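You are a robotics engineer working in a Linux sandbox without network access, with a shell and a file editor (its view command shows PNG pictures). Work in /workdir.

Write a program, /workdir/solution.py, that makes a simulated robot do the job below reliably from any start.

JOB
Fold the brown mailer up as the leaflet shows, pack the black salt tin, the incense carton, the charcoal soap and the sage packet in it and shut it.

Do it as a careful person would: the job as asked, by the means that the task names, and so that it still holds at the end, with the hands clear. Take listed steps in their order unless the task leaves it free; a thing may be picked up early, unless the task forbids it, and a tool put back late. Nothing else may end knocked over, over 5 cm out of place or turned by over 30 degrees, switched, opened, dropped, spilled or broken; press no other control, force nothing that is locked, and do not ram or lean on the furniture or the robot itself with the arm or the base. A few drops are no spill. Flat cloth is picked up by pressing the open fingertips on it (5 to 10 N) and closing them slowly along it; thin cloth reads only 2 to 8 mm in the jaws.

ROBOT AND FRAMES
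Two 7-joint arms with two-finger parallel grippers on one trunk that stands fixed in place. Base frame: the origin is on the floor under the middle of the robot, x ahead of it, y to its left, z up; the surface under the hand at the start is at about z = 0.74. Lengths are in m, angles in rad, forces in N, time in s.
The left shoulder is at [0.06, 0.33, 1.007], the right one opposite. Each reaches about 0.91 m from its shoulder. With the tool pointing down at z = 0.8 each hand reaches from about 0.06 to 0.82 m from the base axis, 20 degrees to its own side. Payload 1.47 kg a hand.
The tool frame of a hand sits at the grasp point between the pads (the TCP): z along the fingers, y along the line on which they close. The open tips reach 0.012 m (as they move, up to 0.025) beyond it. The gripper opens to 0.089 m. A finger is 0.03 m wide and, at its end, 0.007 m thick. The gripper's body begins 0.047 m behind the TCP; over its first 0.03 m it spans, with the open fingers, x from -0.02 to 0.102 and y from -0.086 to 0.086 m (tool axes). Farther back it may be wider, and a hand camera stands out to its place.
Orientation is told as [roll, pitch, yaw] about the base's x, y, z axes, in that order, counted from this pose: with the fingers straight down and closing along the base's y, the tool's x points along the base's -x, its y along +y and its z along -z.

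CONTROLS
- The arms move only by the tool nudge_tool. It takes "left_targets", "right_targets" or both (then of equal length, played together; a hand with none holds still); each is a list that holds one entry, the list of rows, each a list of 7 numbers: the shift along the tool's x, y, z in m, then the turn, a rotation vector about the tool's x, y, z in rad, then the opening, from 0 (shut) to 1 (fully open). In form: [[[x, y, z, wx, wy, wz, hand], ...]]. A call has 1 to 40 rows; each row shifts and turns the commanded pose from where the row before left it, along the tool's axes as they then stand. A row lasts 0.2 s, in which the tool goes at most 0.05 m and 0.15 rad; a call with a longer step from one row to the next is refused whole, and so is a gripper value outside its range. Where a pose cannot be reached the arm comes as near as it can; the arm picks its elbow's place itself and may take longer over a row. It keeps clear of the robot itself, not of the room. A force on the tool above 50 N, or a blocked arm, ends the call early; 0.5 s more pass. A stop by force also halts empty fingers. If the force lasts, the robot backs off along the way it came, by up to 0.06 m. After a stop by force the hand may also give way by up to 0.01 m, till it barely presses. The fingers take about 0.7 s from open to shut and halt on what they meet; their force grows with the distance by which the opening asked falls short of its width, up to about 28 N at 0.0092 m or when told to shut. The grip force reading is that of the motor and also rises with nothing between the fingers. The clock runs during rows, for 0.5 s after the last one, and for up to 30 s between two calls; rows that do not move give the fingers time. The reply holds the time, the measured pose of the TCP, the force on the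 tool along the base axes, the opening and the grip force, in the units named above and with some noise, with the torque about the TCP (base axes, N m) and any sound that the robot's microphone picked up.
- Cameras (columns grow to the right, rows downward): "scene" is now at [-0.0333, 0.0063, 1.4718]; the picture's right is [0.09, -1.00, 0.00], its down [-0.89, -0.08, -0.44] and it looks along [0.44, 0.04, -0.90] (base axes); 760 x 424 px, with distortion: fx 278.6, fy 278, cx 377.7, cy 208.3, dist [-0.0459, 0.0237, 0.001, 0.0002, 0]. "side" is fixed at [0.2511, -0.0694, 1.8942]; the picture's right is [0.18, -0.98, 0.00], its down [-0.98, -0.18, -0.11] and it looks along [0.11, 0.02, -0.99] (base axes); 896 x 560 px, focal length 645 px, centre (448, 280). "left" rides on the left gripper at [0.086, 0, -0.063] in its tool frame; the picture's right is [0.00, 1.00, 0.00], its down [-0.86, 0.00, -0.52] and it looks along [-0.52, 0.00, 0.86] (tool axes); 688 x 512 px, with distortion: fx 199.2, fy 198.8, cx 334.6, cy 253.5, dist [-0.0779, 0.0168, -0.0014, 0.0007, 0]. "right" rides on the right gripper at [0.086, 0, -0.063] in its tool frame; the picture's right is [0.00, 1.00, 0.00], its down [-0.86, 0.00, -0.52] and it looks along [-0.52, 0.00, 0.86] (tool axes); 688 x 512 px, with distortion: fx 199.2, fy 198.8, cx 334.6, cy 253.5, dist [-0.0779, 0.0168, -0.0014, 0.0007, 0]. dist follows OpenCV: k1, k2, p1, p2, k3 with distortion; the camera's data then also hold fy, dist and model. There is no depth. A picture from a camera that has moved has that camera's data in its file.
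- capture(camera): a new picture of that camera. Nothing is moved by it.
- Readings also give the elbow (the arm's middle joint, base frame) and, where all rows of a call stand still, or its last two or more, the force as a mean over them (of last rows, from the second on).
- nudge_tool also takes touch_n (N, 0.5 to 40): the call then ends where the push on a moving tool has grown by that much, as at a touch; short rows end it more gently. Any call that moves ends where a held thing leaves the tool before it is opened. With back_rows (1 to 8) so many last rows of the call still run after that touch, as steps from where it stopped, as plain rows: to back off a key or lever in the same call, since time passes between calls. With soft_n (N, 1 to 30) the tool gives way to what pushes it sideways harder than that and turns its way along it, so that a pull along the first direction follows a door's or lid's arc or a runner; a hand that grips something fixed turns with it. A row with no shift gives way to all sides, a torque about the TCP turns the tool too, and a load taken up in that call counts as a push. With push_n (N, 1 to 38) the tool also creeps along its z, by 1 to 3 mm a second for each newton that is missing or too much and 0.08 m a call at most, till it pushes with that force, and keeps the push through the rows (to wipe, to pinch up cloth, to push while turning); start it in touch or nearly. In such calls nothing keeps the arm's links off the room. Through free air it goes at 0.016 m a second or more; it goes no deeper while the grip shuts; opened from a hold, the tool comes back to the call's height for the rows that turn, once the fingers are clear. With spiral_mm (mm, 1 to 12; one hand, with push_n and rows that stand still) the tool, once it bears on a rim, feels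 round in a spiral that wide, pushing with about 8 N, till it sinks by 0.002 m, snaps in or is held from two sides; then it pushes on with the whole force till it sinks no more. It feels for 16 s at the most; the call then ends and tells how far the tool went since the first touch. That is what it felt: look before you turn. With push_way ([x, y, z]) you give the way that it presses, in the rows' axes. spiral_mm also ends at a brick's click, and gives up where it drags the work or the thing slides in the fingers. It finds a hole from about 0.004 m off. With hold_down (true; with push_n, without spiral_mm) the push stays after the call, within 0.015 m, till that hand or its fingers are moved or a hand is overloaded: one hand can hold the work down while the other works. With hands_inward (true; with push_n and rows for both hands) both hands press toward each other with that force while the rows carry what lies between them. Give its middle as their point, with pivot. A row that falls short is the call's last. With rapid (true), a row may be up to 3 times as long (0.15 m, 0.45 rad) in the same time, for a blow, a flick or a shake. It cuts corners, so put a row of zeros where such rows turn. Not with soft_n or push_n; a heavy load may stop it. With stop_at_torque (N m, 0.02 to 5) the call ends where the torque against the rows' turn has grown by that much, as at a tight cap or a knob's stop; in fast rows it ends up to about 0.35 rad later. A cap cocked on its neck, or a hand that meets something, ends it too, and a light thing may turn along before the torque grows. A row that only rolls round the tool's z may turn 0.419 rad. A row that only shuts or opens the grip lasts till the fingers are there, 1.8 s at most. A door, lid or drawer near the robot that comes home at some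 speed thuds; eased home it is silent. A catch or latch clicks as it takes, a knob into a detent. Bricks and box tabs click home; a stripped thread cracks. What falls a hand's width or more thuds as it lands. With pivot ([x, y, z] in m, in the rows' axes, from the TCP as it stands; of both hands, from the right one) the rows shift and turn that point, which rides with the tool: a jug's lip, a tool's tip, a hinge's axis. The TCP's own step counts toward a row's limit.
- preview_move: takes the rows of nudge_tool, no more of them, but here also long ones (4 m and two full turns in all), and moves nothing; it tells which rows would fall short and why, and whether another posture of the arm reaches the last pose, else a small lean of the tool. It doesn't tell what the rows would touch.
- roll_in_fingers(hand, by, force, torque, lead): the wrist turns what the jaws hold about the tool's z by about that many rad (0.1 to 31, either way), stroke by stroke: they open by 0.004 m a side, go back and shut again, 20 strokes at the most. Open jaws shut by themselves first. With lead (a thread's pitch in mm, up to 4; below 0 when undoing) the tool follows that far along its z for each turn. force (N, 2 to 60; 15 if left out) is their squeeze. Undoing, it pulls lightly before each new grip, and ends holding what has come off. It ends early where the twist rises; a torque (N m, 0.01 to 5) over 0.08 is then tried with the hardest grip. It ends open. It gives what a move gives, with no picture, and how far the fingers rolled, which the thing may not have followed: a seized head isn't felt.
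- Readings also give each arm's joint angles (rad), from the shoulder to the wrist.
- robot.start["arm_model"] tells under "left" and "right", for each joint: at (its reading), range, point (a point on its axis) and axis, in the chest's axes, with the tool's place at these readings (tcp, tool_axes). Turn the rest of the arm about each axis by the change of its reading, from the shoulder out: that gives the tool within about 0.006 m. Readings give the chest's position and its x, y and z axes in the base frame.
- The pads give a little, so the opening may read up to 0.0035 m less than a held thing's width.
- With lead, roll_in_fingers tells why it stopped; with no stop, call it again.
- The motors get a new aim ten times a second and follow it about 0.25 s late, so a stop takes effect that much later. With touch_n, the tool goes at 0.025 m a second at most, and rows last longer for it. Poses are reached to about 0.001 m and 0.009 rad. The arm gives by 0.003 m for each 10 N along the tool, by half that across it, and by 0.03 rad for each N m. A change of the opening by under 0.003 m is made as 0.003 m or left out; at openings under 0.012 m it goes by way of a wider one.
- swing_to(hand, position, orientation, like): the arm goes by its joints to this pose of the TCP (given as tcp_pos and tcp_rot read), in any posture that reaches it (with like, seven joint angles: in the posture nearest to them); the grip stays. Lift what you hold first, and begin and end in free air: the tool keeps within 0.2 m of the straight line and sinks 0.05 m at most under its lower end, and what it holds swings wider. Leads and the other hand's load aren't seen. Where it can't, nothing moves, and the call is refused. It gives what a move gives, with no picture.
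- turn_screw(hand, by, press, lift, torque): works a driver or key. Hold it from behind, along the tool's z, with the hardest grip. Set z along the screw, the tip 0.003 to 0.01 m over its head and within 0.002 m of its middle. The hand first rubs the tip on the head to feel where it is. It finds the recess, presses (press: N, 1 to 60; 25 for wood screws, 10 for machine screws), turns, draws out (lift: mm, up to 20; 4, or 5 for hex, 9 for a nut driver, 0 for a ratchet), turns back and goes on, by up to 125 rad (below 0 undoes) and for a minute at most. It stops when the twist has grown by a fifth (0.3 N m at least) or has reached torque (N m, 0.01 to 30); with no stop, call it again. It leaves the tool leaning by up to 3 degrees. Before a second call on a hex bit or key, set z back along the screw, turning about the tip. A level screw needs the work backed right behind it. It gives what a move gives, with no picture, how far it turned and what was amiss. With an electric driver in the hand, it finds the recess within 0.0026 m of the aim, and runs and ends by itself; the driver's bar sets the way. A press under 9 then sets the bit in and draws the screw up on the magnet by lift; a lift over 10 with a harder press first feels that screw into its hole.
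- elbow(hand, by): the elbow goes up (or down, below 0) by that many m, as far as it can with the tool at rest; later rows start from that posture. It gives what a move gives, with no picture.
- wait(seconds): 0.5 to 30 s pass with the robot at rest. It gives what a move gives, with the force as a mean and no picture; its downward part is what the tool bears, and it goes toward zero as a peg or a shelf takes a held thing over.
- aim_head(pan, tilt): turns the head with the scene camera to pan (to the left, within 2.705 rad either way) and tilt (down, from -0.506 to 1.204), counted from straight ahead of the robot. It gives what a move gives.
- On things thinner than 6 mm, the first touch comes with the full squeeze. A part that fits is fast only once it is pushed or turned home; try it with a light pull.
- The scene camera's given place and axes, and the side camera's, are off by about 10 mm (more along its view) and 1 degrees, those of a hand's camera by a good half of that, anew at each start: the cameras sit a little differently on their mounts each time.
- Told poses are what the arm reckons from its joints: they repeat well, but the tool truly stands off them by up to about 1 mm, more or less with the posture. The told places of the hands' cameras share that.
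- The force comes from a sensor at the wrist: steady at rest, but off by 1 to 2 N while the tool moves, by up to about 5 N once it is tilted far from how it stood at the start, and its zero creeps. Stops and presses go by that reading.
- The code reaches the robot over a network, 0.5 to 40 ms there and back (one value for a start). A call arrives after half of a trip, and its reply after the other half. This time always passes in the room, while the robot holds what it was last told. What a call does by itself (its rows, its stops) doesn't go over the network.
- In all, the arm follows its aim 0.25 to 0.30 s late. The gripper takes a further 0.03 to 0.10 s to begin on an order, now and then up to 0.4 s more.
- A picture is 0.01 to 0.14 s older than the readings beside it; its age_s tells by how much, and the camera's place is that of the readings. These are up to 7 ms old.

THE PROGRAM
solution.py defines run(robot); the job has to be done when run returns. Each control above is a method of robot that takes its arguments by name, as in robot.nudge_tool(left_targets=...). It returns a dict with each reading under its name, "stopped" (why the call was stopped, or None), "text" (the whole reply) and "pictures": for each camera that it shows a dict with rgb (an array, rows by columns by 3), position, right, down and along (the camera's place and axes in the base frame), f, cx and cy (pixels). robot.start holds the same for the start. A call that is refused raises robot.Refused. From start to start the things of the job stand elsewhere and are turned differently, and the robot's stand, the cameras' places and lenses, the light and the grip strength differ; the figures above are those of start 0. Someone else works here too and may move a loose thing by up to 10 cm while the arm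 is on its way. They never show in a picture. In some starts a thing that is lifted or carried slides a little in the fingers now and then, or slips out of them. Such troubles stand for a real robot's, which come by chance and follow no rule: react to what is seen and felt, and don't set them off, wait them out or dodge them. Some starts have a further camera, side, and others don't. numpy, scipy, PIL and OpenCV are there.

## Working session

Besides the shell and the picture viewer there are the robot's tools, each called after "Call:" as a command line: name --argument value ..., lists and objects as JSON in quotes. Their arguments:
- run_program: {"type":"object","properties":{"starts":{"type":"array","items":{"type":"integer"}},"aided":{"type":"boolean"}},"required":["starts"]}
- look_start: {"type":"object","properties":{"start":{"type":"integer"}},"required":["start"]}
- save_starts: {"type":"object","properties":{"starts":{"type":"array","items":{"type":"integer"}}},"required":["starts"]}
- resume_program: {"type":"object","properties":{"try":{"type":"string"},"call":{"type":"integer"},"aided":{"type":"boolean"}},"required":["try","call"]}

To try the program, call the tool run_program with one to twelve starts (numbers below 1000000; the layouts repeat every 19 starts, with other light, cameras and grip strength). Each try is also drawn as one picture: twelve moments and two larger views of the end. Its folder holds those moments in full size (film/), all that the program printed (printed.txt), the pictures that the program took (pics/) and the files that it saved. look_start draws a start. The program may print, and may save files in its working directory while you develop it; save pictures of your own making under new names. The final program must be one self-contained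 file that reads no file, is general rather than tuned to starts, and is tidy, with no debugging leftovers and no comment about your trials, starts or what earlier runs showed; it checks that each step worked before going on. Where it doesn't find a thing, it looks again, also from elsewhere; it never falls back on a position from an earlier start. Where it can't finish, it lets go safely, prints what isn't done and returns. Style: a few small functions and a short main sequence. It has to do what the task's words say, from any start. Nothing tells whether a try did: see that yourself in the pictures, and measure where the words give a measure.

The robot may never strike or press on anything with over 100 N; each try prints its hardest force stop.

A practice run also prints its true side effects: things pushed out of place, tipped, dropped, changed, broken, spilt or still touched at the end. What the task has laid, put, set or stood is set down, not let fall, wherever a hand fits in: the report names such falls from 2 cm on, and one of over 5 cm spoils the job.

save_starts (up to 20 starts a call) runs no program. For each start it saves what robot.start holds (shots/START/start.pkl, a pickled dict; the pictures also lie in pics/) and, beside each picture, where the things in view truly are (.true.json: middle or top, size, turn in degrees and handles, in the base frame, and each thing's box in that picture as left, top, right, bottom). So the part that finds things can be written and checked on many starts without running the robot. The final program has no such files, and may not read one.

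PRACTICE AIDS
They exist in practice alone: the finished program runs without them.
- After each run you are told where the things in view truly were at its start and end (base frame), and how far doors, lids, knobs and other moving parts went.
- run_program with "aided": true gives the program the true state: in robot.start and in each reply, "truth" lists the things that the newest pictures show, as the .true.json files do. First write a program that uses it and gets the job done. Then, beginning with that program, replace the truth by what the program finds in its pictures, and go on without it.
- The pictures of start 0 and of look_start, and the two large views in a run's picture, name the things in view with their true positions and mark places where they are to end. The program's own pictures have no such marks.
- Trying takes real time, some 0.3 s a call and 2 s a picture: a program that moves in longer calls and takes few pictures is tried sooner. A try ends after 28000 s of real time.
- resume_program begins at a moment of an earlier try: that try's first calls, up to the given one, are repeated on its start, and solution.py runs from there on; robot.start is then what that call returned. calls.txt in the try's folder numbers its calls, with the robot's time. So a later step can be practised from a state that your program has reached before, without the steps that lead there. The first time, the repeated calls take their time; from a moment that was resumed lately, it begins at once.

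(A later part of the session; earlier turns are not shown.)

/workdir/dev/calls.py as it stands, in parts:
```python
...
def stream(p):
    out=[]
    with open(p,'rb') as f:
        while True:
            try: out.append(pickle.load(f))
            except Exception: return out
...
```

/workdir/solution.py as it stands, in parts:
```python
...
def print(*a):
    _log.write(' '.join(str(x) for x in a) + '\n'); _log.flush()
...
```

```bash
cd /workdir; cat dev/calls.py; dev/py dev/calls.py 067_start0 296 330 lr; dev/py dev/calls.py 067_start9 324 357 lr
```

```text
import pickle, sys, numpy as np
np.set_printoptions(suppress=True, precision=3, linewidth=220)
src=''.join(open('/workdir/dev/f/%s.py'%f).read() for f in 'core frame see'.split()); exec(src)
def stream(p):
    out=[]
    with open(p,'rb') as f:
        while True:
            try: out.append(pickle.load(f))
            except Exception: return out
def pose(c,h): return np.array(c[h+'_tcp_pos']), Rotation.from_euler('xyz', c[h+'_tcp_rot']).as_matrix() @ DOWN
if __name__=='__main__':
    run,a,b=sys.argv[1],int(sys.argv[2]),int(sys.argv[3]); hands=sys.argv[4] if len(sys.argv)>4 else 'lr'; M=Frame((0,0,0))
    for c in stream('/workdir/runs/%s/calls.pk'%run):
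        if 'look' in c:
            if c['true'][0] is not None: M=Frame(c['true'][0])
            if a<=c['look']<=b: print('  look',c['look'],c['true'][0],{k:round(v) for k,v in c['true'][1].items() if abs(v)>2})
        elif a<=c['n']<=b:
            s='%d %s %s'%(c['n'],c['who'].split('/')[-1],c['call'][:2])
            for h in HANDS:
                if h[0] in hands:
                    g=c[h+'_opening']; s+=' |%s tip%s g%.0f F%s'%(h[0],np.round(M.tip(pose(c,h),g)*1e3,1),g*1e3,np.round(M.R.T@c[h+'_force'],1))
                    if 'j' in hands: s+=' q'+str(np.round(c[h+'_joint angles'],2))
            print(s)
296 swing sw |l tip[-26.  259.2 199.9] g88 F[ 0.1 -0.3  0.5] |r tip[ -31.7 -260.6  199.9] g89 F[-0.5 -0.2 -0.9]
297 side_up nu |l tip[-26.  259.3 200. ] g88 F[ 0.2 -0.2  0.1] |r tip[ -9.8 -50.5 169.7] g0 F[-0.9 -0.5 -0.6]
298 hold nu |l tip[-26.  259.2 199.9] g88 F[ 0.2  0.  -0.2] |r tip[ -1.7 -30.1  99.6] g0 F[-1.1 -0.1 -0.9]
299 settle nu |l tip[-26.  259.2 200. ] g88 F[ 0.1 -0.2 -0.2] |r tip[ -2.1 -31.1  24.6] g0 F[-0.8 -0.  -0.6]
300 settle nu |l tip[-26.  259.2 199.9] g88 F[ 0.1 -0.1 -0.2] |r tip[ -3.  -31.1  25. ] g0 F[-0.6 -0.1 -0.6]
301 hold nu |l tip[-26.  259.2 199.9] g88 F[0.1 0.  0. ] |r tip[ -2.6 -30.8  12.6] g0 F[-0.8 -0.  -0.4]
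302 touch nu |l tip[-26.  259.2 199.9] g88 F[ 0.1 -0.1  0. ] |r tip[ -2.5 -30.5   3.1] g0 F[-0.2 -0.  -0.1]
303 hold_down nu |l tip[-26.2 259.1 200.1] g88 F[ 0.  -0.2  0. ] |r tip[ -1.6 -29.2   2.8] g0 F[-4.3 -5.9 16.9]
304 hold_down nu |l tip[-26.4 259.  200.2] g88 F[ 0.  -0.2  0. ] |r tip[ -1.6 -29.1   2.6] g0 F[-3.5 -4.8 36.5]
305 hold_down nu |l tip[-26.4 259.1 200.1] g88 F[ 0.1 -0.2 -0.1] |r tip[ -1.6 -29.2   2.6] g0 F[-0.6 -0.7 35.3]
  look 307 [ 0.378  0.115 -1.   ] {'front': 76, 'right front ear': 83, 'back': 72, 'right back ear': 81, 'left front ear': 83, 'lid': 3, 'left back ear': 82}
309 swing sw |l tip[-18.9 258.2 181.8] g88 F[ 0.2 -0.4  0.3] |r tip[ -2.6 -31.3   2.6] g0 F[-0.6 -0.8 35.3]
310 pry_once nu |l tip[-10.6 214.4  42. ] g40 F[ 1.  -0.3  0.3] |r tip[ -2.6 -31.3   2.6] g0 F[-0.9 -0.7 36. ]
311 settle nu |l tip[-11.6 214.8  10.1] g40 F[ 0.5 -0.3  0.2] |r tip[ -2.6 -31.3   2.6] g0 F[-0.3 -0.8 34.9]
312 settle nu |l tip[-10.1 213.8  10.4] g40 F[ 0.4 -0.2  0.4] |r tip[ -2.6 -31.3   2.6] g0 F[-0.6 -0.9 35.4]
313 touch nu |l tip[-10.1 214.1   2.8] g40 F[-0.2 -0.1  1.5] |r tip[ -2.6 -31.3   2.6] g0 F[-0.3 -0.6 35. ]
314 pry_once nu |l tip[ -9.8 206.1   2.7] g41 F[-0.3  4.8  2.3] |r tip[ -2.6 -31.3   2.6] g0 F[-0.6 -1.  35.3]
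315 pry_once nu |l tip[ -9.8 206.    2.8] g41 F[0.4 5.3 0.3] |r tip[ -2.6 -31.3   2.6] g0 F[-0.5 -1.  35.4]
316 pry_once nu |l tip[ -9.5 205.5  10. ] g41 F[0.7 6.3 0.5] |r tip[ -2.6 -31.3   2.6] g0 F[-0.6 -1.  35.3]
317 pry_once nu |l tip[ -9.7 204.2  17.7] g41 F[0.2 5.2 0.9] |r tip[ -2.6 -31.3   2.6] g0 F[-0.5 -0.9 35.3]
318 pry_once nu |l tip[ -9.9 201.8  24.9] g41 F[-0.1  6.9  1.8] |r tip[ -2.6 -31.3   2.6] g0 F[-0.6 -1.  35.4]
319 pry_once nu |l tip[ -9.6 199.6  31.9] g41 F[0.3 6.2 1.3] |r tip[ -2.6 -31.3   2.6] g0 F[-0.5 -1.1 35.3]
320 pry_once nu |l tip[ -9.7 196.4  38.5] g41 F[-0.2  5.5  1.8] |r tip[ -2.6 -31.3   2.6] g0 F[-0.5 -1.  35.2]
321 pry_once nu |l tip[-10.  192.2  44.4] g41 F[0.  4.9 2.3] |r tip[ -2.6 -31.3   2.6] g0 F[-0.4 -0.9 35.3]
322 pry_once nu |l tip[-10.1 186.8  50.7] g40 F[0.9 4.  1.9] |r tip[ -2.6 -31.3   2.6] g0 F[-0.5 -0.9 35.3]
323 pry_once nu |l tip[ -9.9 181.7  54.5] g41 F[0.  5.4 4.2] |r tip[ -2.6 -31.3   2.6] g0 F[-0.5 -1.  35.3]
324 pry_once nu |l tip[ -9.8 175.4  59.4] g40 F[-0.4  4.   3.8] |r tip[ -2.6 -31.3   2.6] g0 F[-0.3 -1.  35.4]
325 pry_once nu |l tip[ -9.7 215.4  18.1] g40 F[ 0.5 -0.2  0.4] |r tip[ -2.6 -31.4   2.6] g0 F[-0.3 -0.8 35.1]
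326 side_up nu |l tip[-23.2 252.2  29.5] g0 F[0.4 0.1 0.7] |r tip[ -2.6 -31.4   2.6] g0 F[-0.5 -0.8 35.8]
327 settle nu |l tip[-22.1 234.8   3.9] g0 F[0.9 1.8 0.9] |r tip[ -2.6 -31.4   2.6] g0 F[-0.4 -1.1 35.4]
328 settle nu |l tip[-23.9 234.1   4.7] g0 F[1.3 2.8 1.2] |r tip[ -2.6 -31.4   2.6] g0 F[-0.5 -0.9 35.5]
329 side_up nu |l tip[-22.5 227.8   6.4] g0 F[0.4 0.1 0.7] |r tip[ -2.8 -33.3   3.5] g0 F[-1.3 -1.9  3.1]
324 side_up nu |l tip[-10.2  52.4 169.9] g0 F[-0.3  0.6 -0.2] |r tip[ -27.6 -255.7  200. ] g89 F[-0.1 -0.2  0.1]
325 hold nu |l tip[-3.3 32.1 99.6] g0 F[-0.1  0.5 -0.2] |r tip[ -27.5 -255.9  200.1] g89 F[ 0.  -0.1  0.1]
326 settle nu |l tip[-2.8 31.4 25. ] g0 F[-0.2  0.6 -0.1] |r tip[ -27.7 -255.7  200.1] g89 F[-0.2 -0.2 -0.3]
327 settle nu |l tip[-2.7 31.5 24.9] g0 F[-0.2  0.6 -0.2] |r tip[ -27.7 -255.8  200.1] g89 F[-0.2 -0.2 -0.3]
328 hold nu |l tip[-3.6 31.9 11.2] g0 F[-0.2  0.5 -0.3] |r tip[ -27.7 -255.7  200. ] g89 F[-0.2 -0.1 -0.3]
329 touch nu |l tip[-2.6 31.6  2.9] g0 F[-0.5  0.7  0.6] |r tip[ -27.7 -255.8  200.1] g89 F[-0.1 -0.4 -0.2]
330 hold_down nu |l tip[-2.6 31.6  2.5] g0 F[-4.9  3.9 17.5] |r tip[ -28.  -255.7  200.2] g89 F[-0.1 -0.3 -0.3]
331 hold_down nu |l tip[-2.6 31.6  2.4] g0 F[-4.6  3.7 35. ] |r tip[ -28.1 -255.8  200.3] g89 F[-0.1 -0.4 -0.2]
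332 hold_down nu |l tip[-2.5 31.5  2.4] g0 F[-2.1  1.7 36.5] |r tip[ -28.  -255.8  200.2] g89 F[ 0.  -0.4 -0.3]
  look 334 [ 0.396  0.028 -2.   ] {'front': 74, 'left front ear': 83, 'back': 73, 'left back ear': 82, 'left wall': 46, 'left rim': 12, 'left lining': 14, 'right front ear': 82, 'lid': 3, 'right back ear': 80}
336 swing sw |l tip[-3.5 31.5  2.4] g0 F[-2.2  1.8 37.2] |r tip[ -20.2 -258.5  182.2] g89 F[ 0.2  0.1 -0.2]
337 pry_once nu |l tip[-3.5 31.5  2.4] g0 F[-2.1  1.5 36.3] |r tip[ -12.9 -214.7   42.1] g40 F[-0.2  0.2  0. ]
338 settle nu |l tip[-3.5 31.5  2.4] g0 F[-1.8  1.  34.8] |r tip[ -11.9 -214.7   10.2] g40 F[-0.1 -0.2 -0.3]
339 settle nu |l tip[-3.5 31.5  2.4] g0 F[-1.3  1.1 34.2] |r tip[ -12.5 -215.1   10.5] g40 F[-0.2 -0.2 -0.2]
340 touch nu |l tip[-3.5 31.5  2.4] g0 F[-1.5  1.2 34.6] |r tip[ -13.  -214.7    2.7] g40 F[ 0.  -0.1 -0.3]
341 pry_once nu |l tip[-3.5 31.5  2.4] g0 F[-1.4  1.3 34.3] |r tip[ -11.2 -206.1    3.2] g41 F[ 0.5 -4.5 -0.3]
342 pry_once nu |l tip[-3.5 31.5  2.4] g0 F[-1.2  1.3 34.2] |r tip[ -11.2 -205.8    3. ] g42 F[-1.8 -6.7  3.2]
343 pry_once nu |l tip[-3.5 31.5  2.4] g0 F[-1.4  1.5 34.3] |r tip[ -11.1 -205.3    8.8] g42 F[-0.7 -6.4  0.4]
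344 pry_once nu |l tip[-3.5 31.5  2.4] g0 F[-1.3  1.3 34.3] |r tip[ -11.3 -204.7   16.6] g42 F[-1.  -5.2  0.6]
345 pry_once nu |l tip[-3.5 31.5  2.4] g0 F[-1.2  1.4 34.3] |r tip[ -11.  -202.5   23.3] g42 F[-0.8 -7.2  1.1]
346 pry_once nu |l tip[-3.5 31.5  2.4] g0 F[-1.2  1.4 34.3] |r tip[ -11.2 -200.2   30.6] g42 F[-0.8 -5.9  1.2]
347 pry_once nu |l tip[-3.5 31.5  2.4] g0 F[-1.3  1.5 34.2] |r tip[ -11.2 -196.5   37.1] g42 F[-0.5 -6.5  1.7]
348 pry_once nu |l tip[-3.5 31.6  2.4] g0 F[-1.3  1.5 34.2] |r tip[ -11.2 -192.3   43.6] g42 F[-1.  -5.4  2.1]
349 pry_once nu |l tip[-3.5 31.6  2.4] g0 F[-1.2  1.4 34.1] |r tip[ -11.2 -187.5   49.5] g42 F[-1.4 -5.4  2. ]
350 pry_once nu |l tip[-3.5 31.6  2.4] g0 F[-1.1  1.4 34.2] |r tip[ -11.2 -181.9   54.8] g42 F[-1.5 -5.3  3.1]
351 pry_once nu |l tip[-3.5 31.6  2.4] g0 F[-1.1  1.4 34.1] |r tip[ -11.1 -175.9   59.7] g41 F[-1.1 -4.3  3.7]
352 pry_once nu |l tip[-3.5 31.6  2.4] g0 F[-1.4  1.5 34.6] |r tip[ -11.4 -215.2   17.8] g40 F[ 0.1 -0.5 -0.1]
353 side_up nu |l tip[-3.5 31.6  2.4] g0 F[-0.9  1.8 33.6] |r tip[ -24.  -251.9   29.5] g0 F[ 0.4 -0.3  0. ]
354 settle nu |l tip[-3.5 31.6  2.4] g0 F[-1.3  1.6 33.9] |r tip[ -24.3 -235.3    3.9] g0 F[-0.4 -3.   0.9]
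355 settle nu |l tip[-3.5 31.6  2.4] g0 F[-1.2  1.7 34.1] |r tip[ -24.2 -235.2    4.1] g0 F[ 0.5 -8.7  2.2]
356 side_up nu |l tip[-3.9 37.1  3.1] g0 F[-0.7  1.4  2.7] |r tip[ -24.2 -221.4   10.5] g0 F[-0.2 -1.6  0.8]
```

```bash
cd /workdir; ls runs/050_start9 runs/067_start9; grep -n -A22 "^def side_up" runs/050_start9/solution.py; ls runs/05[3-6]*/; for r in runs/05[3-6]*; do echo $r; grep -n -A24 "^def side_up" $r/solution.py | tail -22; done | head -120
```

```text
runs/050_start9:
calls.pk
calls.txt
film
film.png
log.txt
pics
printed.txt
shots.pk
solution.py

runs/067_start9:
calls.pk
calls.txt
film
film.png
log.txt
pics
printed.txt
shots.pk
solution.py
828:def side_up(b, hand, M):
829-    """Raise a side wall, with the other hand on the mailer's floor."""
830-    s, other = SIDE[hand], OTHER[hand]
831-
832-    def at(d, z):
833-        return M.pose((-.025, s * (.0932 + d), z), 180, (np.interp(d, (0, .1), (-8, 0)), s * 12))
834-
835-    home(b, other, M, -s * 40, over=.17)
836-    b.move(other, [M.pose((-.01, -s * .05, .17))])
837-    hold(b, other, M, -.003, -s * .03, over=.1, yaw=0)
838-    b.swing(hand, M.pose((-.02, s * .26, .17), 180, (0, 0), .04))
839-    pry(b, hand, Crease(M, (-.012, s * .1564), (0, s), 180), .0693, 55, 6)
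840-    b.move(hand, [at(.16, .03)])
841-    b.settle(hand, at(.142, .004))
842-    way = [at(d, z) for d, z in ((.128, .004), (.122, .013), (.114, .024), (.1, .04), (.08, .06), (.055, .08), (.03, .092), (.005, .098), (-.02, .097))]
843-    b.move(hand, way + way[-1:] * 10, step=.008)
844-    b.move(hand, [at(d, z) for d, z in ((.005, .098), (.05, .085), (.12, .06), (.13, .16))], step=.01)
845-    home(b, hand, M)
846-    home(b, other, M, over=.17)
847-    M.look({hand + ' wall': 46, hand + ' rim': 25, hand + ' lining': 0})
848-
849-
850-def hold_ears(b, hand, M, push=11):
runs/053_start1/:
calls.pk
calls.txt
film
film.png
log.txt
pics
printed.txt
shots.pk
solution.py

runs/054_start1/:
calls.pk
calls.txt
film
film.png
log.txt
pics
printed.txt
shots.pk
solution.py

runs/055_start1/:
calls.pk
calls.txt
film
film.png
log.txt
pics
printed.txt
shots.pk
solution.py

runs/056_start1/:
calls.pk
calls.txt
film
film.png
log.txt
pics
printed.txt
shots.pk
solution.py
runs/053_start1
1135-    def at(d, z):
1136-        return M.pose((-.025, s * (.0932 + d), z), 180, (np.interp(d, (0, .1), (-8, 0)), s * 15))
1137-
1138-    home(b, other, M, -s * 40, over=.17)
1139-    b.move(other, [M.pose((-.01, -s * .05, .17))])
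1140-    hold(b, other, M, -.003, -s * .03, over=.1, yaw=0)
1141-    b.swing(hand, M.pose((-.02, s * .26, .17), 180, (0, 0), .04))
1142-    pry(b, hand, Crease(M, (-.012, s * .0932), (0, s), 180), .1325, 30, 4); ang(b, 'pried', ('side', hand))
1143-    b.move(hand, [at(.16, .03)])
1144-    b.settle(hand, at(.146, .004))
1145-    way = [at(d, z) for d, z in ((.132, .004), (.126, .028), (.117, .05), (.104, .068), (.088, .083), (.047, .096), (.005, .098), (-.012, .097))]
1146-    for w in way:
1147-        b.move(hand, [w], step=.008); ang(b, '%s' % (M.R.T @ b.force(hand)), (hand,))
1148-    b.move(hand, way[-1:] * 10, step=.008)
1149-    b.move(hand, [at(d, z) for d, z in ((.005, .098), (.05, .095), (.12, .07), (.13, .16))], step=.01)
1150-    home(b, hand, M)
1151-    home(b, other, M, over=.17)
1152-    M.look({hand + ' wall': 46, hand + ' rim': 8, hand + ' lining': 0})
1153-
1154-
1155-def roll_in(b, hand, M):
1156-    s = SIDE[hand]
runs/054_start1
1136-    def at(d, z):
1137-        return M.pose((-.025, s * (.0932 + d), z), 180, (np.interp(d, (0, .1), (-8, 0)), s * 15))
1138-
1139-    home(b, other, M, -s * 40, over=.17)
1140-    b.move(other, [M.pose((-.01, -s * .05, .17))])
1141-    hold(b, other, M, -.003, -s * .03, over=.1, yaw=0)
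1142-    b.swing(hand, M.pose((-.02, s * .26, .17), 180, (0, 0), .04))
1143-    for top in (18, 42):
1144-        pry(b, hand, Crease(M, (-.012, s * .0932), (0, s), 180), .1325, top, 3.5); ang(b, 'pried', ('side', hand))
1145-    b.move(hand, [at(.16, .03)])
1146-    b.settle(hand, at(.146, .004))
1147-    way = [at(d, z) for d, z in ((.132, .004), (.126, .028), (.117, .05), (.104, .068), (.088, .083), (.047, .096), (.005, .098), (-.012, .097))]
1148-    for w in way:
1149-        b.move(hand, [w], step=.008); ang(b, '%s' % (M.R.T @ b.force(hand)), (hand,))
1150-    b.move(hand, way[-1:] * 10, step=.008)
1151-    b.move(hand, [at(d, z) for d, z in ((.005, .098), (.05, .095), (.12, .07), (.13, .16))], step=.01)
1152-    home(b, hand, M)
1153-    home(b, other, M, over=.17)
1154-    M.look({hand + ' wall': 46, hand + ' rim': 8, hand + ' lining': 0})
1155-
1156-
1157-def roll_in(b, hand, M):
runs/055_start1
1142-    def at(d, z):
1143-        return M.pose((-.025, s * (.0932 + d), z), 180, (np.interp(d, (0, .1), (-8, 0)), s * 15))
1144-
1145-    home(b, other, M, -s * 40, over=.17)
1146-    b.move(other, [M.pose((-.01, -s * .05, .17))])
1147-    hold(b, other, M, -.003, -s * .03, over=.1, yaw=0)
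1148-    b.swing(hand, M.pose((-.02, s * .26, .17), 180, (0, 0), .04))
1149-    pry_once(b, hand, Crease(M, (-.012, s * .0932), (0, s), 180), .1325, 42, 6.5); ang(b, 'pried', ('side', hand))
1150-    if sum(OLD.get(hand + ' ' + k, 0) * w for k, w in (('wall', 2.3), ('rim', 1.2), ('lining', 1.1))) < 12: raise Stuck('low')
1151-    b.move(hand, [at(.16, .03)])
1152-    b.settle(hand, at(.146, .004))
1153-    way = [at(d, z) for d, z in ((.132, .004), (.126, .028), (.117, .05), (.104, .068), (.088, .083), (.047, .096), (.005, .098), (-.012, .097))]
1154-    for w in way:
1155-        b.move(hand, [w], step=.008); ang(b, '%s' % (M.R.T @ b.force(hand)), (hand,))
1156-    b.move(hand, way[-1:] * 10, step=.008)
1157-    b.move(hand, [at(d, z) for d, z in ((.005, .098), (.05, .095), (.12, .07), (.13, .16))], step=.01)
1158-    home(b, hand, M)
1159-    home(b, other, M, over=.17)
1160-    M.look({hand + ' wall': 46, hand + ' rim': 8, hand + ' lining': 0})
1161-
1162-
1163-def roll_in(b, hand, M):
runs/056_start1
831-
832-    def at(d, z):
833-        return M.pose((-.025, s * (.0932 + d), z), 180, (np.interp(d, (0, .1), (-8, 0)), s * 12))
834-
835-    home(b, other, M, -s * 40, over=.17)
836-    b.move(other, [M.pose((-.01, -s * .05, .17))])
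837-    hold(b, other, M, -.003, -s * .03, over=.1, yaw=0)
838-    b.swing(hand, M.pose((-.02, s * .26, .17), 180, (0, 0), .04))
839-    pry(b, hand, Crease(M, (-.012, s * .1564), (0, s), 180), .0693, 55, 6)
840-    b.move(hand, [at(.16, .03)])
841-    b.settle(hand, at(.142, .004))
842-    way = [at(d, z) for d, z in ((.128, .004), (.122, .013), (.114, .024), (.1, .04), (.08, .06), (.055, .08), (.03, .092), (.005, .098), (-.02, .097))]
843-    b.move(hand, way + way[-1:] * 10, step=.008)
844-    b.move(hand, [at(d, z) for d, z in ((.005, .098), (.05, .085), (.12, .06), (.13, .16))], step=.01)
845-    home(b, hand, M)
846-    home(b, other, M, over=.17)
847-    M.look({hand + ' wall': 46, hand + ' rim': 25, hand + ' lining': 0})
848-
849-
850-def hold_ears(b, hand, M, push=11):
851-    """Draw the front and back walls upright by the slanted ends of the ears on this side, and keep them so."""
852-    def at(deg, dz, v=.091):
```

```bash
cd /workdir; dev/py dev/calls.py 050_start9 296 330 lr | grep -v "pry_once" | head -40; cat dev/sh.py
```

```text
309 side_up nu |l tip[-23.4 252.7  29.9] g0 F[-0.1  0.5 -0.2] |r tip[ -2.9 -28.8   2.6] g0 F[-1.8 -2.6 36.4]
310 settle nu |l tip[-23.4 235.2   3. ] g0 F[-0.4  0.9 -0.4] |r tip[ -2.9 -28.8   2.6] g0 F[-2.  -2.6 36.8]
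311 settle nu |l tip[-24.8 233.2   4.5] g0 F[-0.1  0.7 -0.2] |r tip[ -2.9 -28.8   2.6] g0 F[-1.1 -1.7 33.7]
312 side_up nu |l tip[-24.6  72.6  98.5] g0 F[-0.2  1.6  0.4] |r tip[ -2.9 -28.8   2.6] g0 F[-1.2 -1.8 34.2]
313 side_up nu |l tip[-25.2 222.5 161.8] g0 F[0.2 1.  0.1] |r tip[ -2.9 -28.7   2.6] g0 F[-1.3 -1.7 34.7]
314 home nu |l tip[-29.7 259.3 201.1] g88 F[-0.1  0.3 -0.1] |r tip[ -2.9 -28.7   2.6] g0 F[-1.2 -2.  34.1]
315 swing sw |l tip[-30.2 259.3 199.3] g88 F[-0.   0.4  0. ] |r tip[ -2.9 -28.7   2.6] g0 F[-1.2 -1.6 34.1]
316 rise nu |l tip[-29.2 259.4 199.3] g88 F[-0.1  0.4 -0.1] |r tip[ -8.4 -34.9 124.9] g0 F[ 0.1 -0.2  0.1]
317 rise nu |l tip[-29.2 259.4 199.3] g88 F[-0.2  0.3 -0.1] |r tip[ -8.2 -34.3 145.5] g0 F[ 0.2 -0.2 -0.1]
318 home nu |l tip[-29.2 259.4 199.3] g88 F[-0.1  0.4  0. ] |r tip[ -8.3 -34.9 200. ] g89 F[ 0.4 -0.2 -0.3]
319 swing sw |l tip[-29.2 259.4 199.3] g88 F[-0.1  0.5 -0.2] |r tip[ -29.2 -261.3  200.6] g89 F[ 0.2 -0.2  0. ]
  look 321 [ 0.395  0.033 -1.   ] {'left lining': 16, 'left rim': 10, 'left wall': 47, 'left front ear': 83, 'right front ear': 83, 'left back ear': 81}
323 home nu |l tip[-29.4 261.4 199.2] g88 F[-0.2  0.4 -0.2] |r tip[ -29.3 -261.   200.5] g89 F[ 0.2 -0.2  0. ]
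324 swing sw |l tip[-29.2 260.5 199.4] g88 F[-0.3  0.3 -0.1] |r tip[ -29.2 -261.1  200.5] g89 F[ 0.1 -0.6  0. ]
325 side_up nu |l tip[ -9.4  51.7 170.3] g0 F[-0.1  0.5 -0.1] |r tip[ -29.1 -261.   200.5] g89 F[-0.1 -0.3 -0.2]
326 hold nu |l tip[-2.8 31.6 99.7] g0 F[ 0.  -0.1 -0.1] |r tip[ -29.2 -261.1  200.5] g89 F[-0.1 -0.6 -0.1]
327 settle nu |l tip[-2.9 31.4 25.1] g0 F[-0.   0.4 -0.1] |r tip[ -29.2 -261.1  200.5] g89 F[ 0.  -0.7 -0.1]
328 settle nu |l tip[-3.1 30.1 24.8] g0 F[-0.1  0.5 -0.1] |r tip[ -29.2 -261.1  200.6] g89 F[ 0.1 -0.6 -0.1]
329 hold nu |l tip[-3.3 29.9 10.9] g0 F[-0.   0.2 -0.5] |r tip[ -29.1 -261.   200.5] g89 F[ 0.2 -0.5 -0.1]
330 touch nu |l tip[-4. 30.  3.] g0 F[-0.7  0.9  1.2] |r tip[ -29.2 -261.1  200.6] g89 F[ 0.  -0.4  0. ]
import sys
from calls import *
def load(run):
    S=stream('/workdir/runs/%s/shots.pk'%run)
    for s in S: s['pic']['rgb']=cv2.imdecode(s['png'],1)
    return S
def looks(run): return [c for c in stream('/workdir/runs/%s/calls.pk'%run) if 'look' in c]
def draw(im,view,place,angles,col,k=1):
    for n,(R,t) in panels(place,angles).items():
        P=view.project(EDGES[n][0]@R.T+t); cv2.polylines(im,[np.round(((P+.5)*k-.5)*16).astype(np.int32)],True,col,1,cv2.LINE_AA,4)
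def tile(ims,n=2):
    ims=list(ims)
    while len(ims)%n: ims.append(np.zeros_like(ims[0]))
    return np.vstack([np.hstack(ims[i:i+n]) for i in range(0,len(ims),n)])
def save(im,p='/workdir/tmp/v.png'): cv2.imwrite(p,im[...,::-1])
if __name__=='__main__':
    ims=[]
    for a in sys.argv[1:]:
        run,ns=a.split(':'); S=load(run)
        for n in ns.split(','):
            for s in S:
                if s['n']==int(n):
                    im=s['pic']['rgb'].copy()
                    if im.shape[:2]!=(512,688): im=cv2.resize(im,(688,512))
                    cv2.putText(im,'%s %s %s'%(run,n,s['hand']),(5,18),0,.6,(255,0,0),2); ims.append(im)
    save(tile(ims,2 if len(ims)<=4 else 3))
```

```bash
cd /workdir; cat > tmp/t2.py <<'E'
from calls import *
for run,ns in (('050_start9',(309,310,311,312)),('067_start0',(326,327,328,329)),('067_start9',(353,354,355,356))):
    for c in stream('runs/%s/calls.pk'%run):
        if c.get('n') in ns:
            h='left' if 'left_targets' in c['args'] else 'right'
            print(run,c['n'],h,np.degrees(c[h+'_tcp_rot']).round(1),c[h+'_tcp_pos'],c[h+'_force'],c[h+'_ft_torque'],c[h+'_joint angles'],c[h+'_elbow'],len(c['args'][h+'_targets'][0]))
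E
dev/py tmp/t2.py; diff <(sed -n 1,175p runs/050_start9/solution.py) <(sed -n 1,175p runs/067_start9/solution.py); ls runs/067_start9/film
```

```text
050_start9 309 left [ 12.2   0.2 178.8] [0.376, 0.2912, 0.7937] [-0.1, 0.5, -0.2] [-0.08, -0.03, 0.01] [0.176, -0.133, -0.138, 2.779, 0.396, 0.522, -0.328] [0.0739, 0.3349, 1.3041] 2
050_start9 310 left [ 12.1   0.1 178.8] [0.3758, 0.2737, 0.7668] [-0.4, 0.9, -0.4] [-0.14, -0.04, 0.0] [0.236, -0.023, -0.11, 2.773, 0.532, 0.419, -0.387] [0.106, 0.3248, 1.3011] 1
050_start9 311 left [ 12.2   0.2 178.8] [0.3743, 0.2718, 0.7683] [-0.1, 0.7, -0.2] [-0.11, 0.0, 0.0] [0.237, -0.033, -0.106, 2.78, 0.529, 0.421, -0.377] [0.102, 0.3249, 1.3021] 1
050_start9 312 left [ 11.9   8.  179.8] [0.3684, 0.1111, 0.8621] [-0.2, 1.6, 0.4] [-0.15, -0.02, -0.02] [0.363, -0.271, 0.248, 2.723, 0.353, 0.473, 0.293] [0.0279, 0.3282, 1.3029] 40
067_start0 326 left [ 12.1   0.5 178.8] [0.3591, 0.3727, 0.7933] [0.4, 0.1, 0.7] [0.0, 0.05, -0.02] [-0.061, -0.159, -0.18, 2.794, 0.332, 0.576, -0.545] [0.064, 0.3399, 1.3041] 2
067_start0 327 left [ 12.    0.4 178.8] [0.3599, 0.3552, 0.7677] [0.9, 1.8, 0.9] [-0.01, 0.05, -0.01] [-0.002, -0.065, -0.154, 2.806, 0.447, 0.469, -0.583] [0.0928, 0.338, 1.3029] 1
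067_start0 328 left [ 12.   -0.1 178.9] [0.3583, 0.3545, 0.7685] [1.3, 2.8, 1.2] [0.02, 0.06, -0.02] [-0.003, -0.068, -0.154, 2.805, 0.431, 0.482, -0.565] [0.0921, 0.338, 1.3031] 1
067_start0 329 left [ 12.1  -0.2 178.8] [0.3597, 0.3483, 0.7702] [0.4, 0.1, 0.7] [0.03, 0.06, -0.02] [0.005, -0.075, -0.143, 2.805, 0.431, 0.487, -0.546] [0.09, 0.3369, 1.3028] 40
067_start9 353 right [-12.5   0.  178.4] [0.3631, -0.2282, 0.7933] [0.4, -0.3, 0.0] [0.06, 0.06, 0.0] [0.354, -0.15, -0.098, 2.812, 0.452, 0.459, -0.12] [0.0692, -0.3321, 1.305] 2
067_start9 354 right [-12.3  -0.2 178.4] [0.3634, -0.2115, 0.7677] [-0.5, -3.0, 0.9] [0.05, 0.03, 0.03] [0.415, -0.028, -0.073, 2.789, 0.592, 0.363, -0.182] [0.1021, -0.316, 1.3009] 1
067_start9 355 right [-11.9   0.1 178. ] [0.3634, -0.2112, 0.7679] [0.2, -8.7, 2.2] [0.08, 0.0, 0.02] [0.419, -0.031, -0.07, 2.794, 0.581, 0.353, -0.161] [0.1009, -0.3159, 1.302] 1
067_start9 356 right [-12.1   0.1 177.9] [0.3639, -0.1975, 0.7743] [-0.3, -1.6, 0.8] [-0.01, -0.02, -0.02] [0.431, -0.047, -0.049, 2.787, 0.557, 0.365, -0.099] [0.096, -0.3162, 1.302] 40
106,128c106,126
<     def rows(self, hand, way, step, turn):
<         (p, R), gap, out = self.aim[hand], self.gap[hand], []
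<         for q, Q, g in way:
<             spin = rotvec(R.T @ Q)
<             n = int(max(1, np.ceil(np.linalg.norm(q - p) / step - 1e-6), np.ceil(np.linalg.norm(spin) / turn)))
<             out += [(p + (q - p) * t, R @ turned(spin * t), gap + (g - gap) * t) for t in np.arange(1, n + 1) / n]
<             p, R, gap = q, Q, g
<         return out
< 
<     def go(self, step=.04, turn=.13, left=None, right=None, **options):
<         """Lead one or both hands through lists of poses; True if the call was stopped early."""
<         ways = {h: self.rows(h, w, step, turn) for h, w in zip(HANDS, (left, right)) if w}
<         count = max(map(len, ways.values()))
<         for first in range(0, count, 40):
<             targets = {}
<             for hand, way in ways.items():
<                 (p, R), rows = self.aim[hand], []
<                 for q, Q, gap in (way + way[-1:] * (count - len(way)))[first:first + 40]:
<                     rows.append([*(R.T @ (q - p)), *rotvec(R.T @ Q), np.clip(gap / FULL, 0, 1)])
<                     p, R = q, Q
<                 self.aim[hand], self.gap[hand] = (p, R), gap
<                 targets[hand + '_targets'] = [np.array(rows).tolist()]
<             self.now = self.robot.nudge_tool(**targets, **options)
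---
>     def steps(self, ways, step, turn):
>         """Cut the hands' ways into steps short enough for a row, keeping the hands in time with each other."""
>         last = [(*self.aim[h], self.gap[h]) for h in ways]
>         for poses in zip(*ways.values()):
>             legs = [(p, R, gap, q - p, rotvec(R.T @ Q), g - gap) for (p, R, gap), (q, Q, g) in zip(last, poses)]
>             n = int(np.ceil(max(max(np.linalg.norm(leg[3]) / step, np.linalg.norm(leg[4]) / turn, .5) for leg in legs) - 1e-6))
>             for t in np.arange(1, n + 1) / n:
>                 yield [(p + shift * t, R @ turned(spin * t), gap + wider * t) for p, R, gap, shift, spin, wider in legs]
>             last = poses
> 
>     def go(self, ways, step=.04, turn=.13, **options):
>         """Lead one or both hands through lists of poses; True if the move was stopped early."""
>         steps = list(self.steps(ways, step, turn))
>         for first in range(0, len(steps), 40):
>             rows = {h: [] for h in ways}
>             for poses in steps[first:first + 40]:
>                 for hand, (q, Q, gap) in zip(ways, poses):
>                     p, R = self.aim[hand]
>                     rows[hand].append(np.r_[R.T @ (q - p), rotvec(R.T @ Q), np.clip(gap / FULL, 0, 1)].tolist())
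>                     self.aim[hand], self.gap[hand] = (q, Q), gap
>             self.now = self.robot.nudge_tool(**{h + '_targets': [rows[h]] for h in ways}, **options)
137c135
<         return self.go(**{hand: way}, **options)
---
>         return self.go({hand: way}, **options)
175a174,175
> class Frame:
>     """Axes u, v, z at a place (x, y, yaw) on the table."""
00_0s.png
01_27s.png
02_51s.png
03_74s.png
04_97s.png
05_124s.png
06_163s.png
07_202s.png
08_250s.png
09_328s.png
10_412s.png
11_508s.png
```

View /workdir/runs/067_start9/film.png

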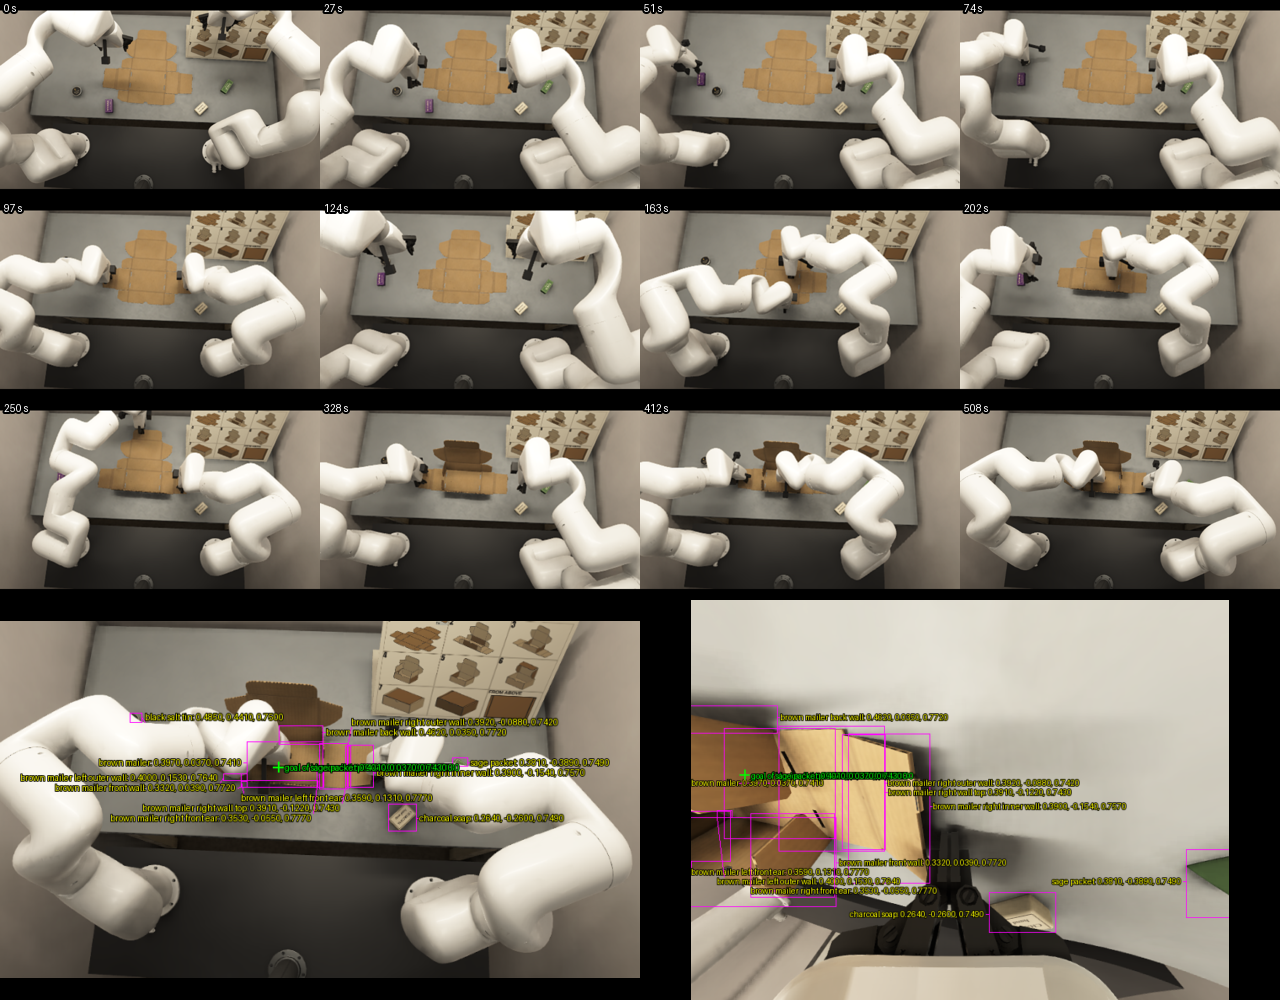

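```bash
cd /workdir; dev/py dev/calls.py 050_start9 303 312 l; dev/py dev/calls.py 050_start9 348 358 r;  dev/py dev/calls.py 050_start1 300 400 lr | grep -v "hold\|home\|swing\|rise" | grep -B2 -A4 "side_up nu" | cut -c1-150| head -70; diff <(grep -A28 "^def pry_once" runs/050_start9/solution.py) <(grep -A28 "^def pry_once" runs/067_start9/solution.py)
```

```text
303 pry_once nu |l tip[-11.5 197.1  37.7] g41 F[-0.4  6.1  1.2]
304 pry_once nu |l tip[-11.3 191.9  44.3] g41 F[-0.9  5.4  1.7]
305 pry_once nu |l tip[-11.3 186.6  50.5] g41 F[-1.   5.   2.1]
306 pry_once nu |l tip[-11.4 182.   54.7] g41 F[-1.   5.   2.9]
307 pry_once nu |l tip[-11.4 175.6  59.3] g41 F[-1.2  5.4  4.3]
308 pry_once nu |l tip[-10.8 212.8  28.3] g40 F[-0.1  0.4  0. ]
309 side_up nu |l tip[-23.4 252.7  29.9] g0 F[-0.1  0.5 -0.2]
310 settle nu |l tip[-23.4 235.2   3. ] g0 F[-0.4  0.9 -0.4]
311 settle nu |l tip[-24.8 233.2   4.5] g0 F[-0.1  0.7 -0.2]
312 side_up nu |l tip[-24.6  72.6  98.5] g0 F[-0.2  1.6  0.4]
348 pry_once nu |r tip[ -12.8 -196.4   37.1] g42 F[-0.5 -6.3  1.7]
349 pry_once nu |r tip[ -13.  -192.2   43.2] g42 F[-0.3 -5.6  1.8]
350 pry_once nu |r tip[ -12.8 -186.9   49.4] g42 F[-1.1 -4.7  2.2]
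351 pry_once nu |r tip[ -12.8 -181.5   54.1] g42 F[-1.9 -5.3  3.4]
352 pry_once nu |r tip[ -12.8 -176.    58.6] g42 F[-2.  -5.4  4.8]
353 pry_once nu |r tip[ -12.8 -212.8   27.9] g40 F[-0.1 -0.3  0.2]
354 side_up nu |r tip[ -25.3 -251.7   29.8] g0 F[ 0.1 -0.2  0.3]
355 settle nu |r tip[ -25.1 -233.     3.5] g0 F[ 0.  -0.2 -0.1]
356 settle nu |r tip[ -26.4 -234.4    3.2] g0 F[ 0.2 -0.7  0.1]
357 side_up nu |r tip[-25.8 -72.3  96.7] g0 F[ 0.3 -1.2  1.4]
358 side_up nu |r tip[ -26.8 -222.4  159.9] g0 F[-0.1 -0.6  0.2]
321 pry_once nu |l tip[-11.9 175.1  59.7] g41 F[-1.5  4.5  4.2] |r tip[ -2.2 -31.1   1.8] g0 F[-0.3 -1.5 35.1]
322 pry_once nu |l tip[-12.  212.4  27.8] g40 F[-0.   0.1 -0.2] |r tip[ -2.2 -31.1   1.8] g0 F[-0.5 -1.5 35.3]
323 side_up nu |l tip[-24.5 251.7  29.4] g0 F[-0.   0.1 -0.2] |r tip[ -2.2 -31.1   1.8] g0 F[ 0.  -1.7 34.8]
324 settle nu |l tip[-24.8 234.2   3.4] g0 F[-0.5 -0.1  0.2] |r tip[ -2.2 -31.1   1.8] g0 F[ 0.  -1.4 34.9]
325 settle nu |l tip[-24.8 233.1   3.5] g0 F[-0.3  0.2  0.2] |r tip[ -2.2 -31.1   1.8] g0 F[ 0.1 -1.2 34.5]
326 side_up nu |l tip[-25.7  71.3  97.5] g0 F[0.1 1.2 0.8] |r tip[ -2.2 -31.1   1.8] g0 F[-0.4 -1.7 35.2]
327 side_up nu |l tip[-25.7 221.3 160.6] g0 F[-0.1  0.5 -0.3] |r tip[ -2.2 -31.    1.8] g0 F[-0.5 -1.7 35.1]
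  look 335 [ 0.435  0.102 -1.   ] {'left lining': 18, 'left rim': 9, 'left wall': 47, 'left front ear': 82, 'right front ear': 83, 'left back ear': 81
339 side_up nu |l tip[ -9.7  51.7 169.7] g0 F[ 0.  -0.1 -0.1] |r tip[ -28.5 -260.5  200.4] g88 F[-0.2  0.4  0. ]
341 settle nu |l tip[-2.6 31.4 25. ] g0 F[ 0.3 -0.1 -0.3] |r tip[ -28.5 -260.5  200.4] g88 F[ 0.1  0.8 -0.1]
342 settle nu |l tip[-3.  30.4 25. ] g0 F[ 0.2 -0.2 -0.5] |r tip[ -28.5 -260.5  200.4] g88 F[-0.2  0.5  0.2]
344 touch nu |l tip[-3.8 30.9  2.9] g0 F[0.2 0.  0.4] |r tip[ -28.5 -260.6  200.4] g88 F[-0.4  0.2  0.1]
  look 349 [ 0.435  0.101 -1.   ] {'front': 74, 'left front ear': 82, 'back': 72, 'left back ear': 81, 'left wall': 47, 'left rim': 9, 'right front ea
--
366 pry_once nu |l tip[-3.3 31.6  2.4] g0 F[ 1.2 -0.6 34. ] |r tip[ -11.7 -175.9   58.3] g42 F[-2.6 -4.5  4.8]
367 pry_once nu |l tip[-3.3 31.6  2.4] g0 F[ 1.  -0.6 34.3] |r tip[ -11.7 -213.7   27.6] g40 F[ 0.1  0.5 -0.2]
368 side_up nu |l tip[-3.3 31.6  2.4] g0 F[ 1.  -0.4 34. ] |r tip[ -24.9 -252.9   29.6] g0 F[-0.1  0.6  0.1]
369 settle nu |l tip[-3.3 31.6  2.4] g0 F[ 1.  -0.6 33.5] |r tip[ -24.2 -234.4    3.8] g0 F[0.2 0.5 0.1]
370 settle nu |l tip[-3.3 31.6  2.4] g0 F[ 1.  -0.6 33.9] |r tip[ -25.2 -234.8    4.1] g0 F[-0.   0.3  0.2]
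371 side_up nu |l tip[-3.3 31.6  2.4] g0 F[ 1.  -0.5 34.3] |r tip[-26.1 -72.8  96.8] g0 F[-1.1 -0.6  1.4]
372 side_up nu |l tip[-3.3 31.6  2.4] g0 F[ 0.7 -0.4 34.9] |r tip[ -25.5 -223.6  159.8] g0 F[-0.2  0.6  0.3]
  look 380 [ 0.434  0.102 -1.   ] {'left lining': 18, 'right lining': 18, 'left rim': 9, 'right rim': 7, 'left wall': 47, 'right wall': 48, 'left fron
383 settle nu |l tip[-30.6 259.6 200.1] g89 F[-0.3 -0.4  0.1] |r tip[  0.6 -90.8  76.8] g60 F[-0.   0.7 -0.2]
384 settle nu |l tip[-30.5 259.6 200.1] g89 F[ 0.  -0.4  0. ] |r tip[  0.2 -90.4  77. ] g60 F[-0.4  0.7  0. ]
385 touch nu |l tip[-30.5 259.5 200.1] g89 F[-0.1 -0.3  0. ] |r tip[ -0.4 -90.5  64.1] g60 F[0.2 0.4 0.6]
22c22
<     b.move(hand, [c.arc(r + .002, deg * .6, lean, gap, z + dz), c.arc(length + .012, deg / 3, lean, gap, z)], step=.005)
---
>     b.move(hand, [c.arc(r + .001, t, lean, gap, z + dz) for t in np.linspace(deg, deg / 5, 5)] + [c.arc(length + .012, deg / 5, lean, gap, z)], step=.004)
```

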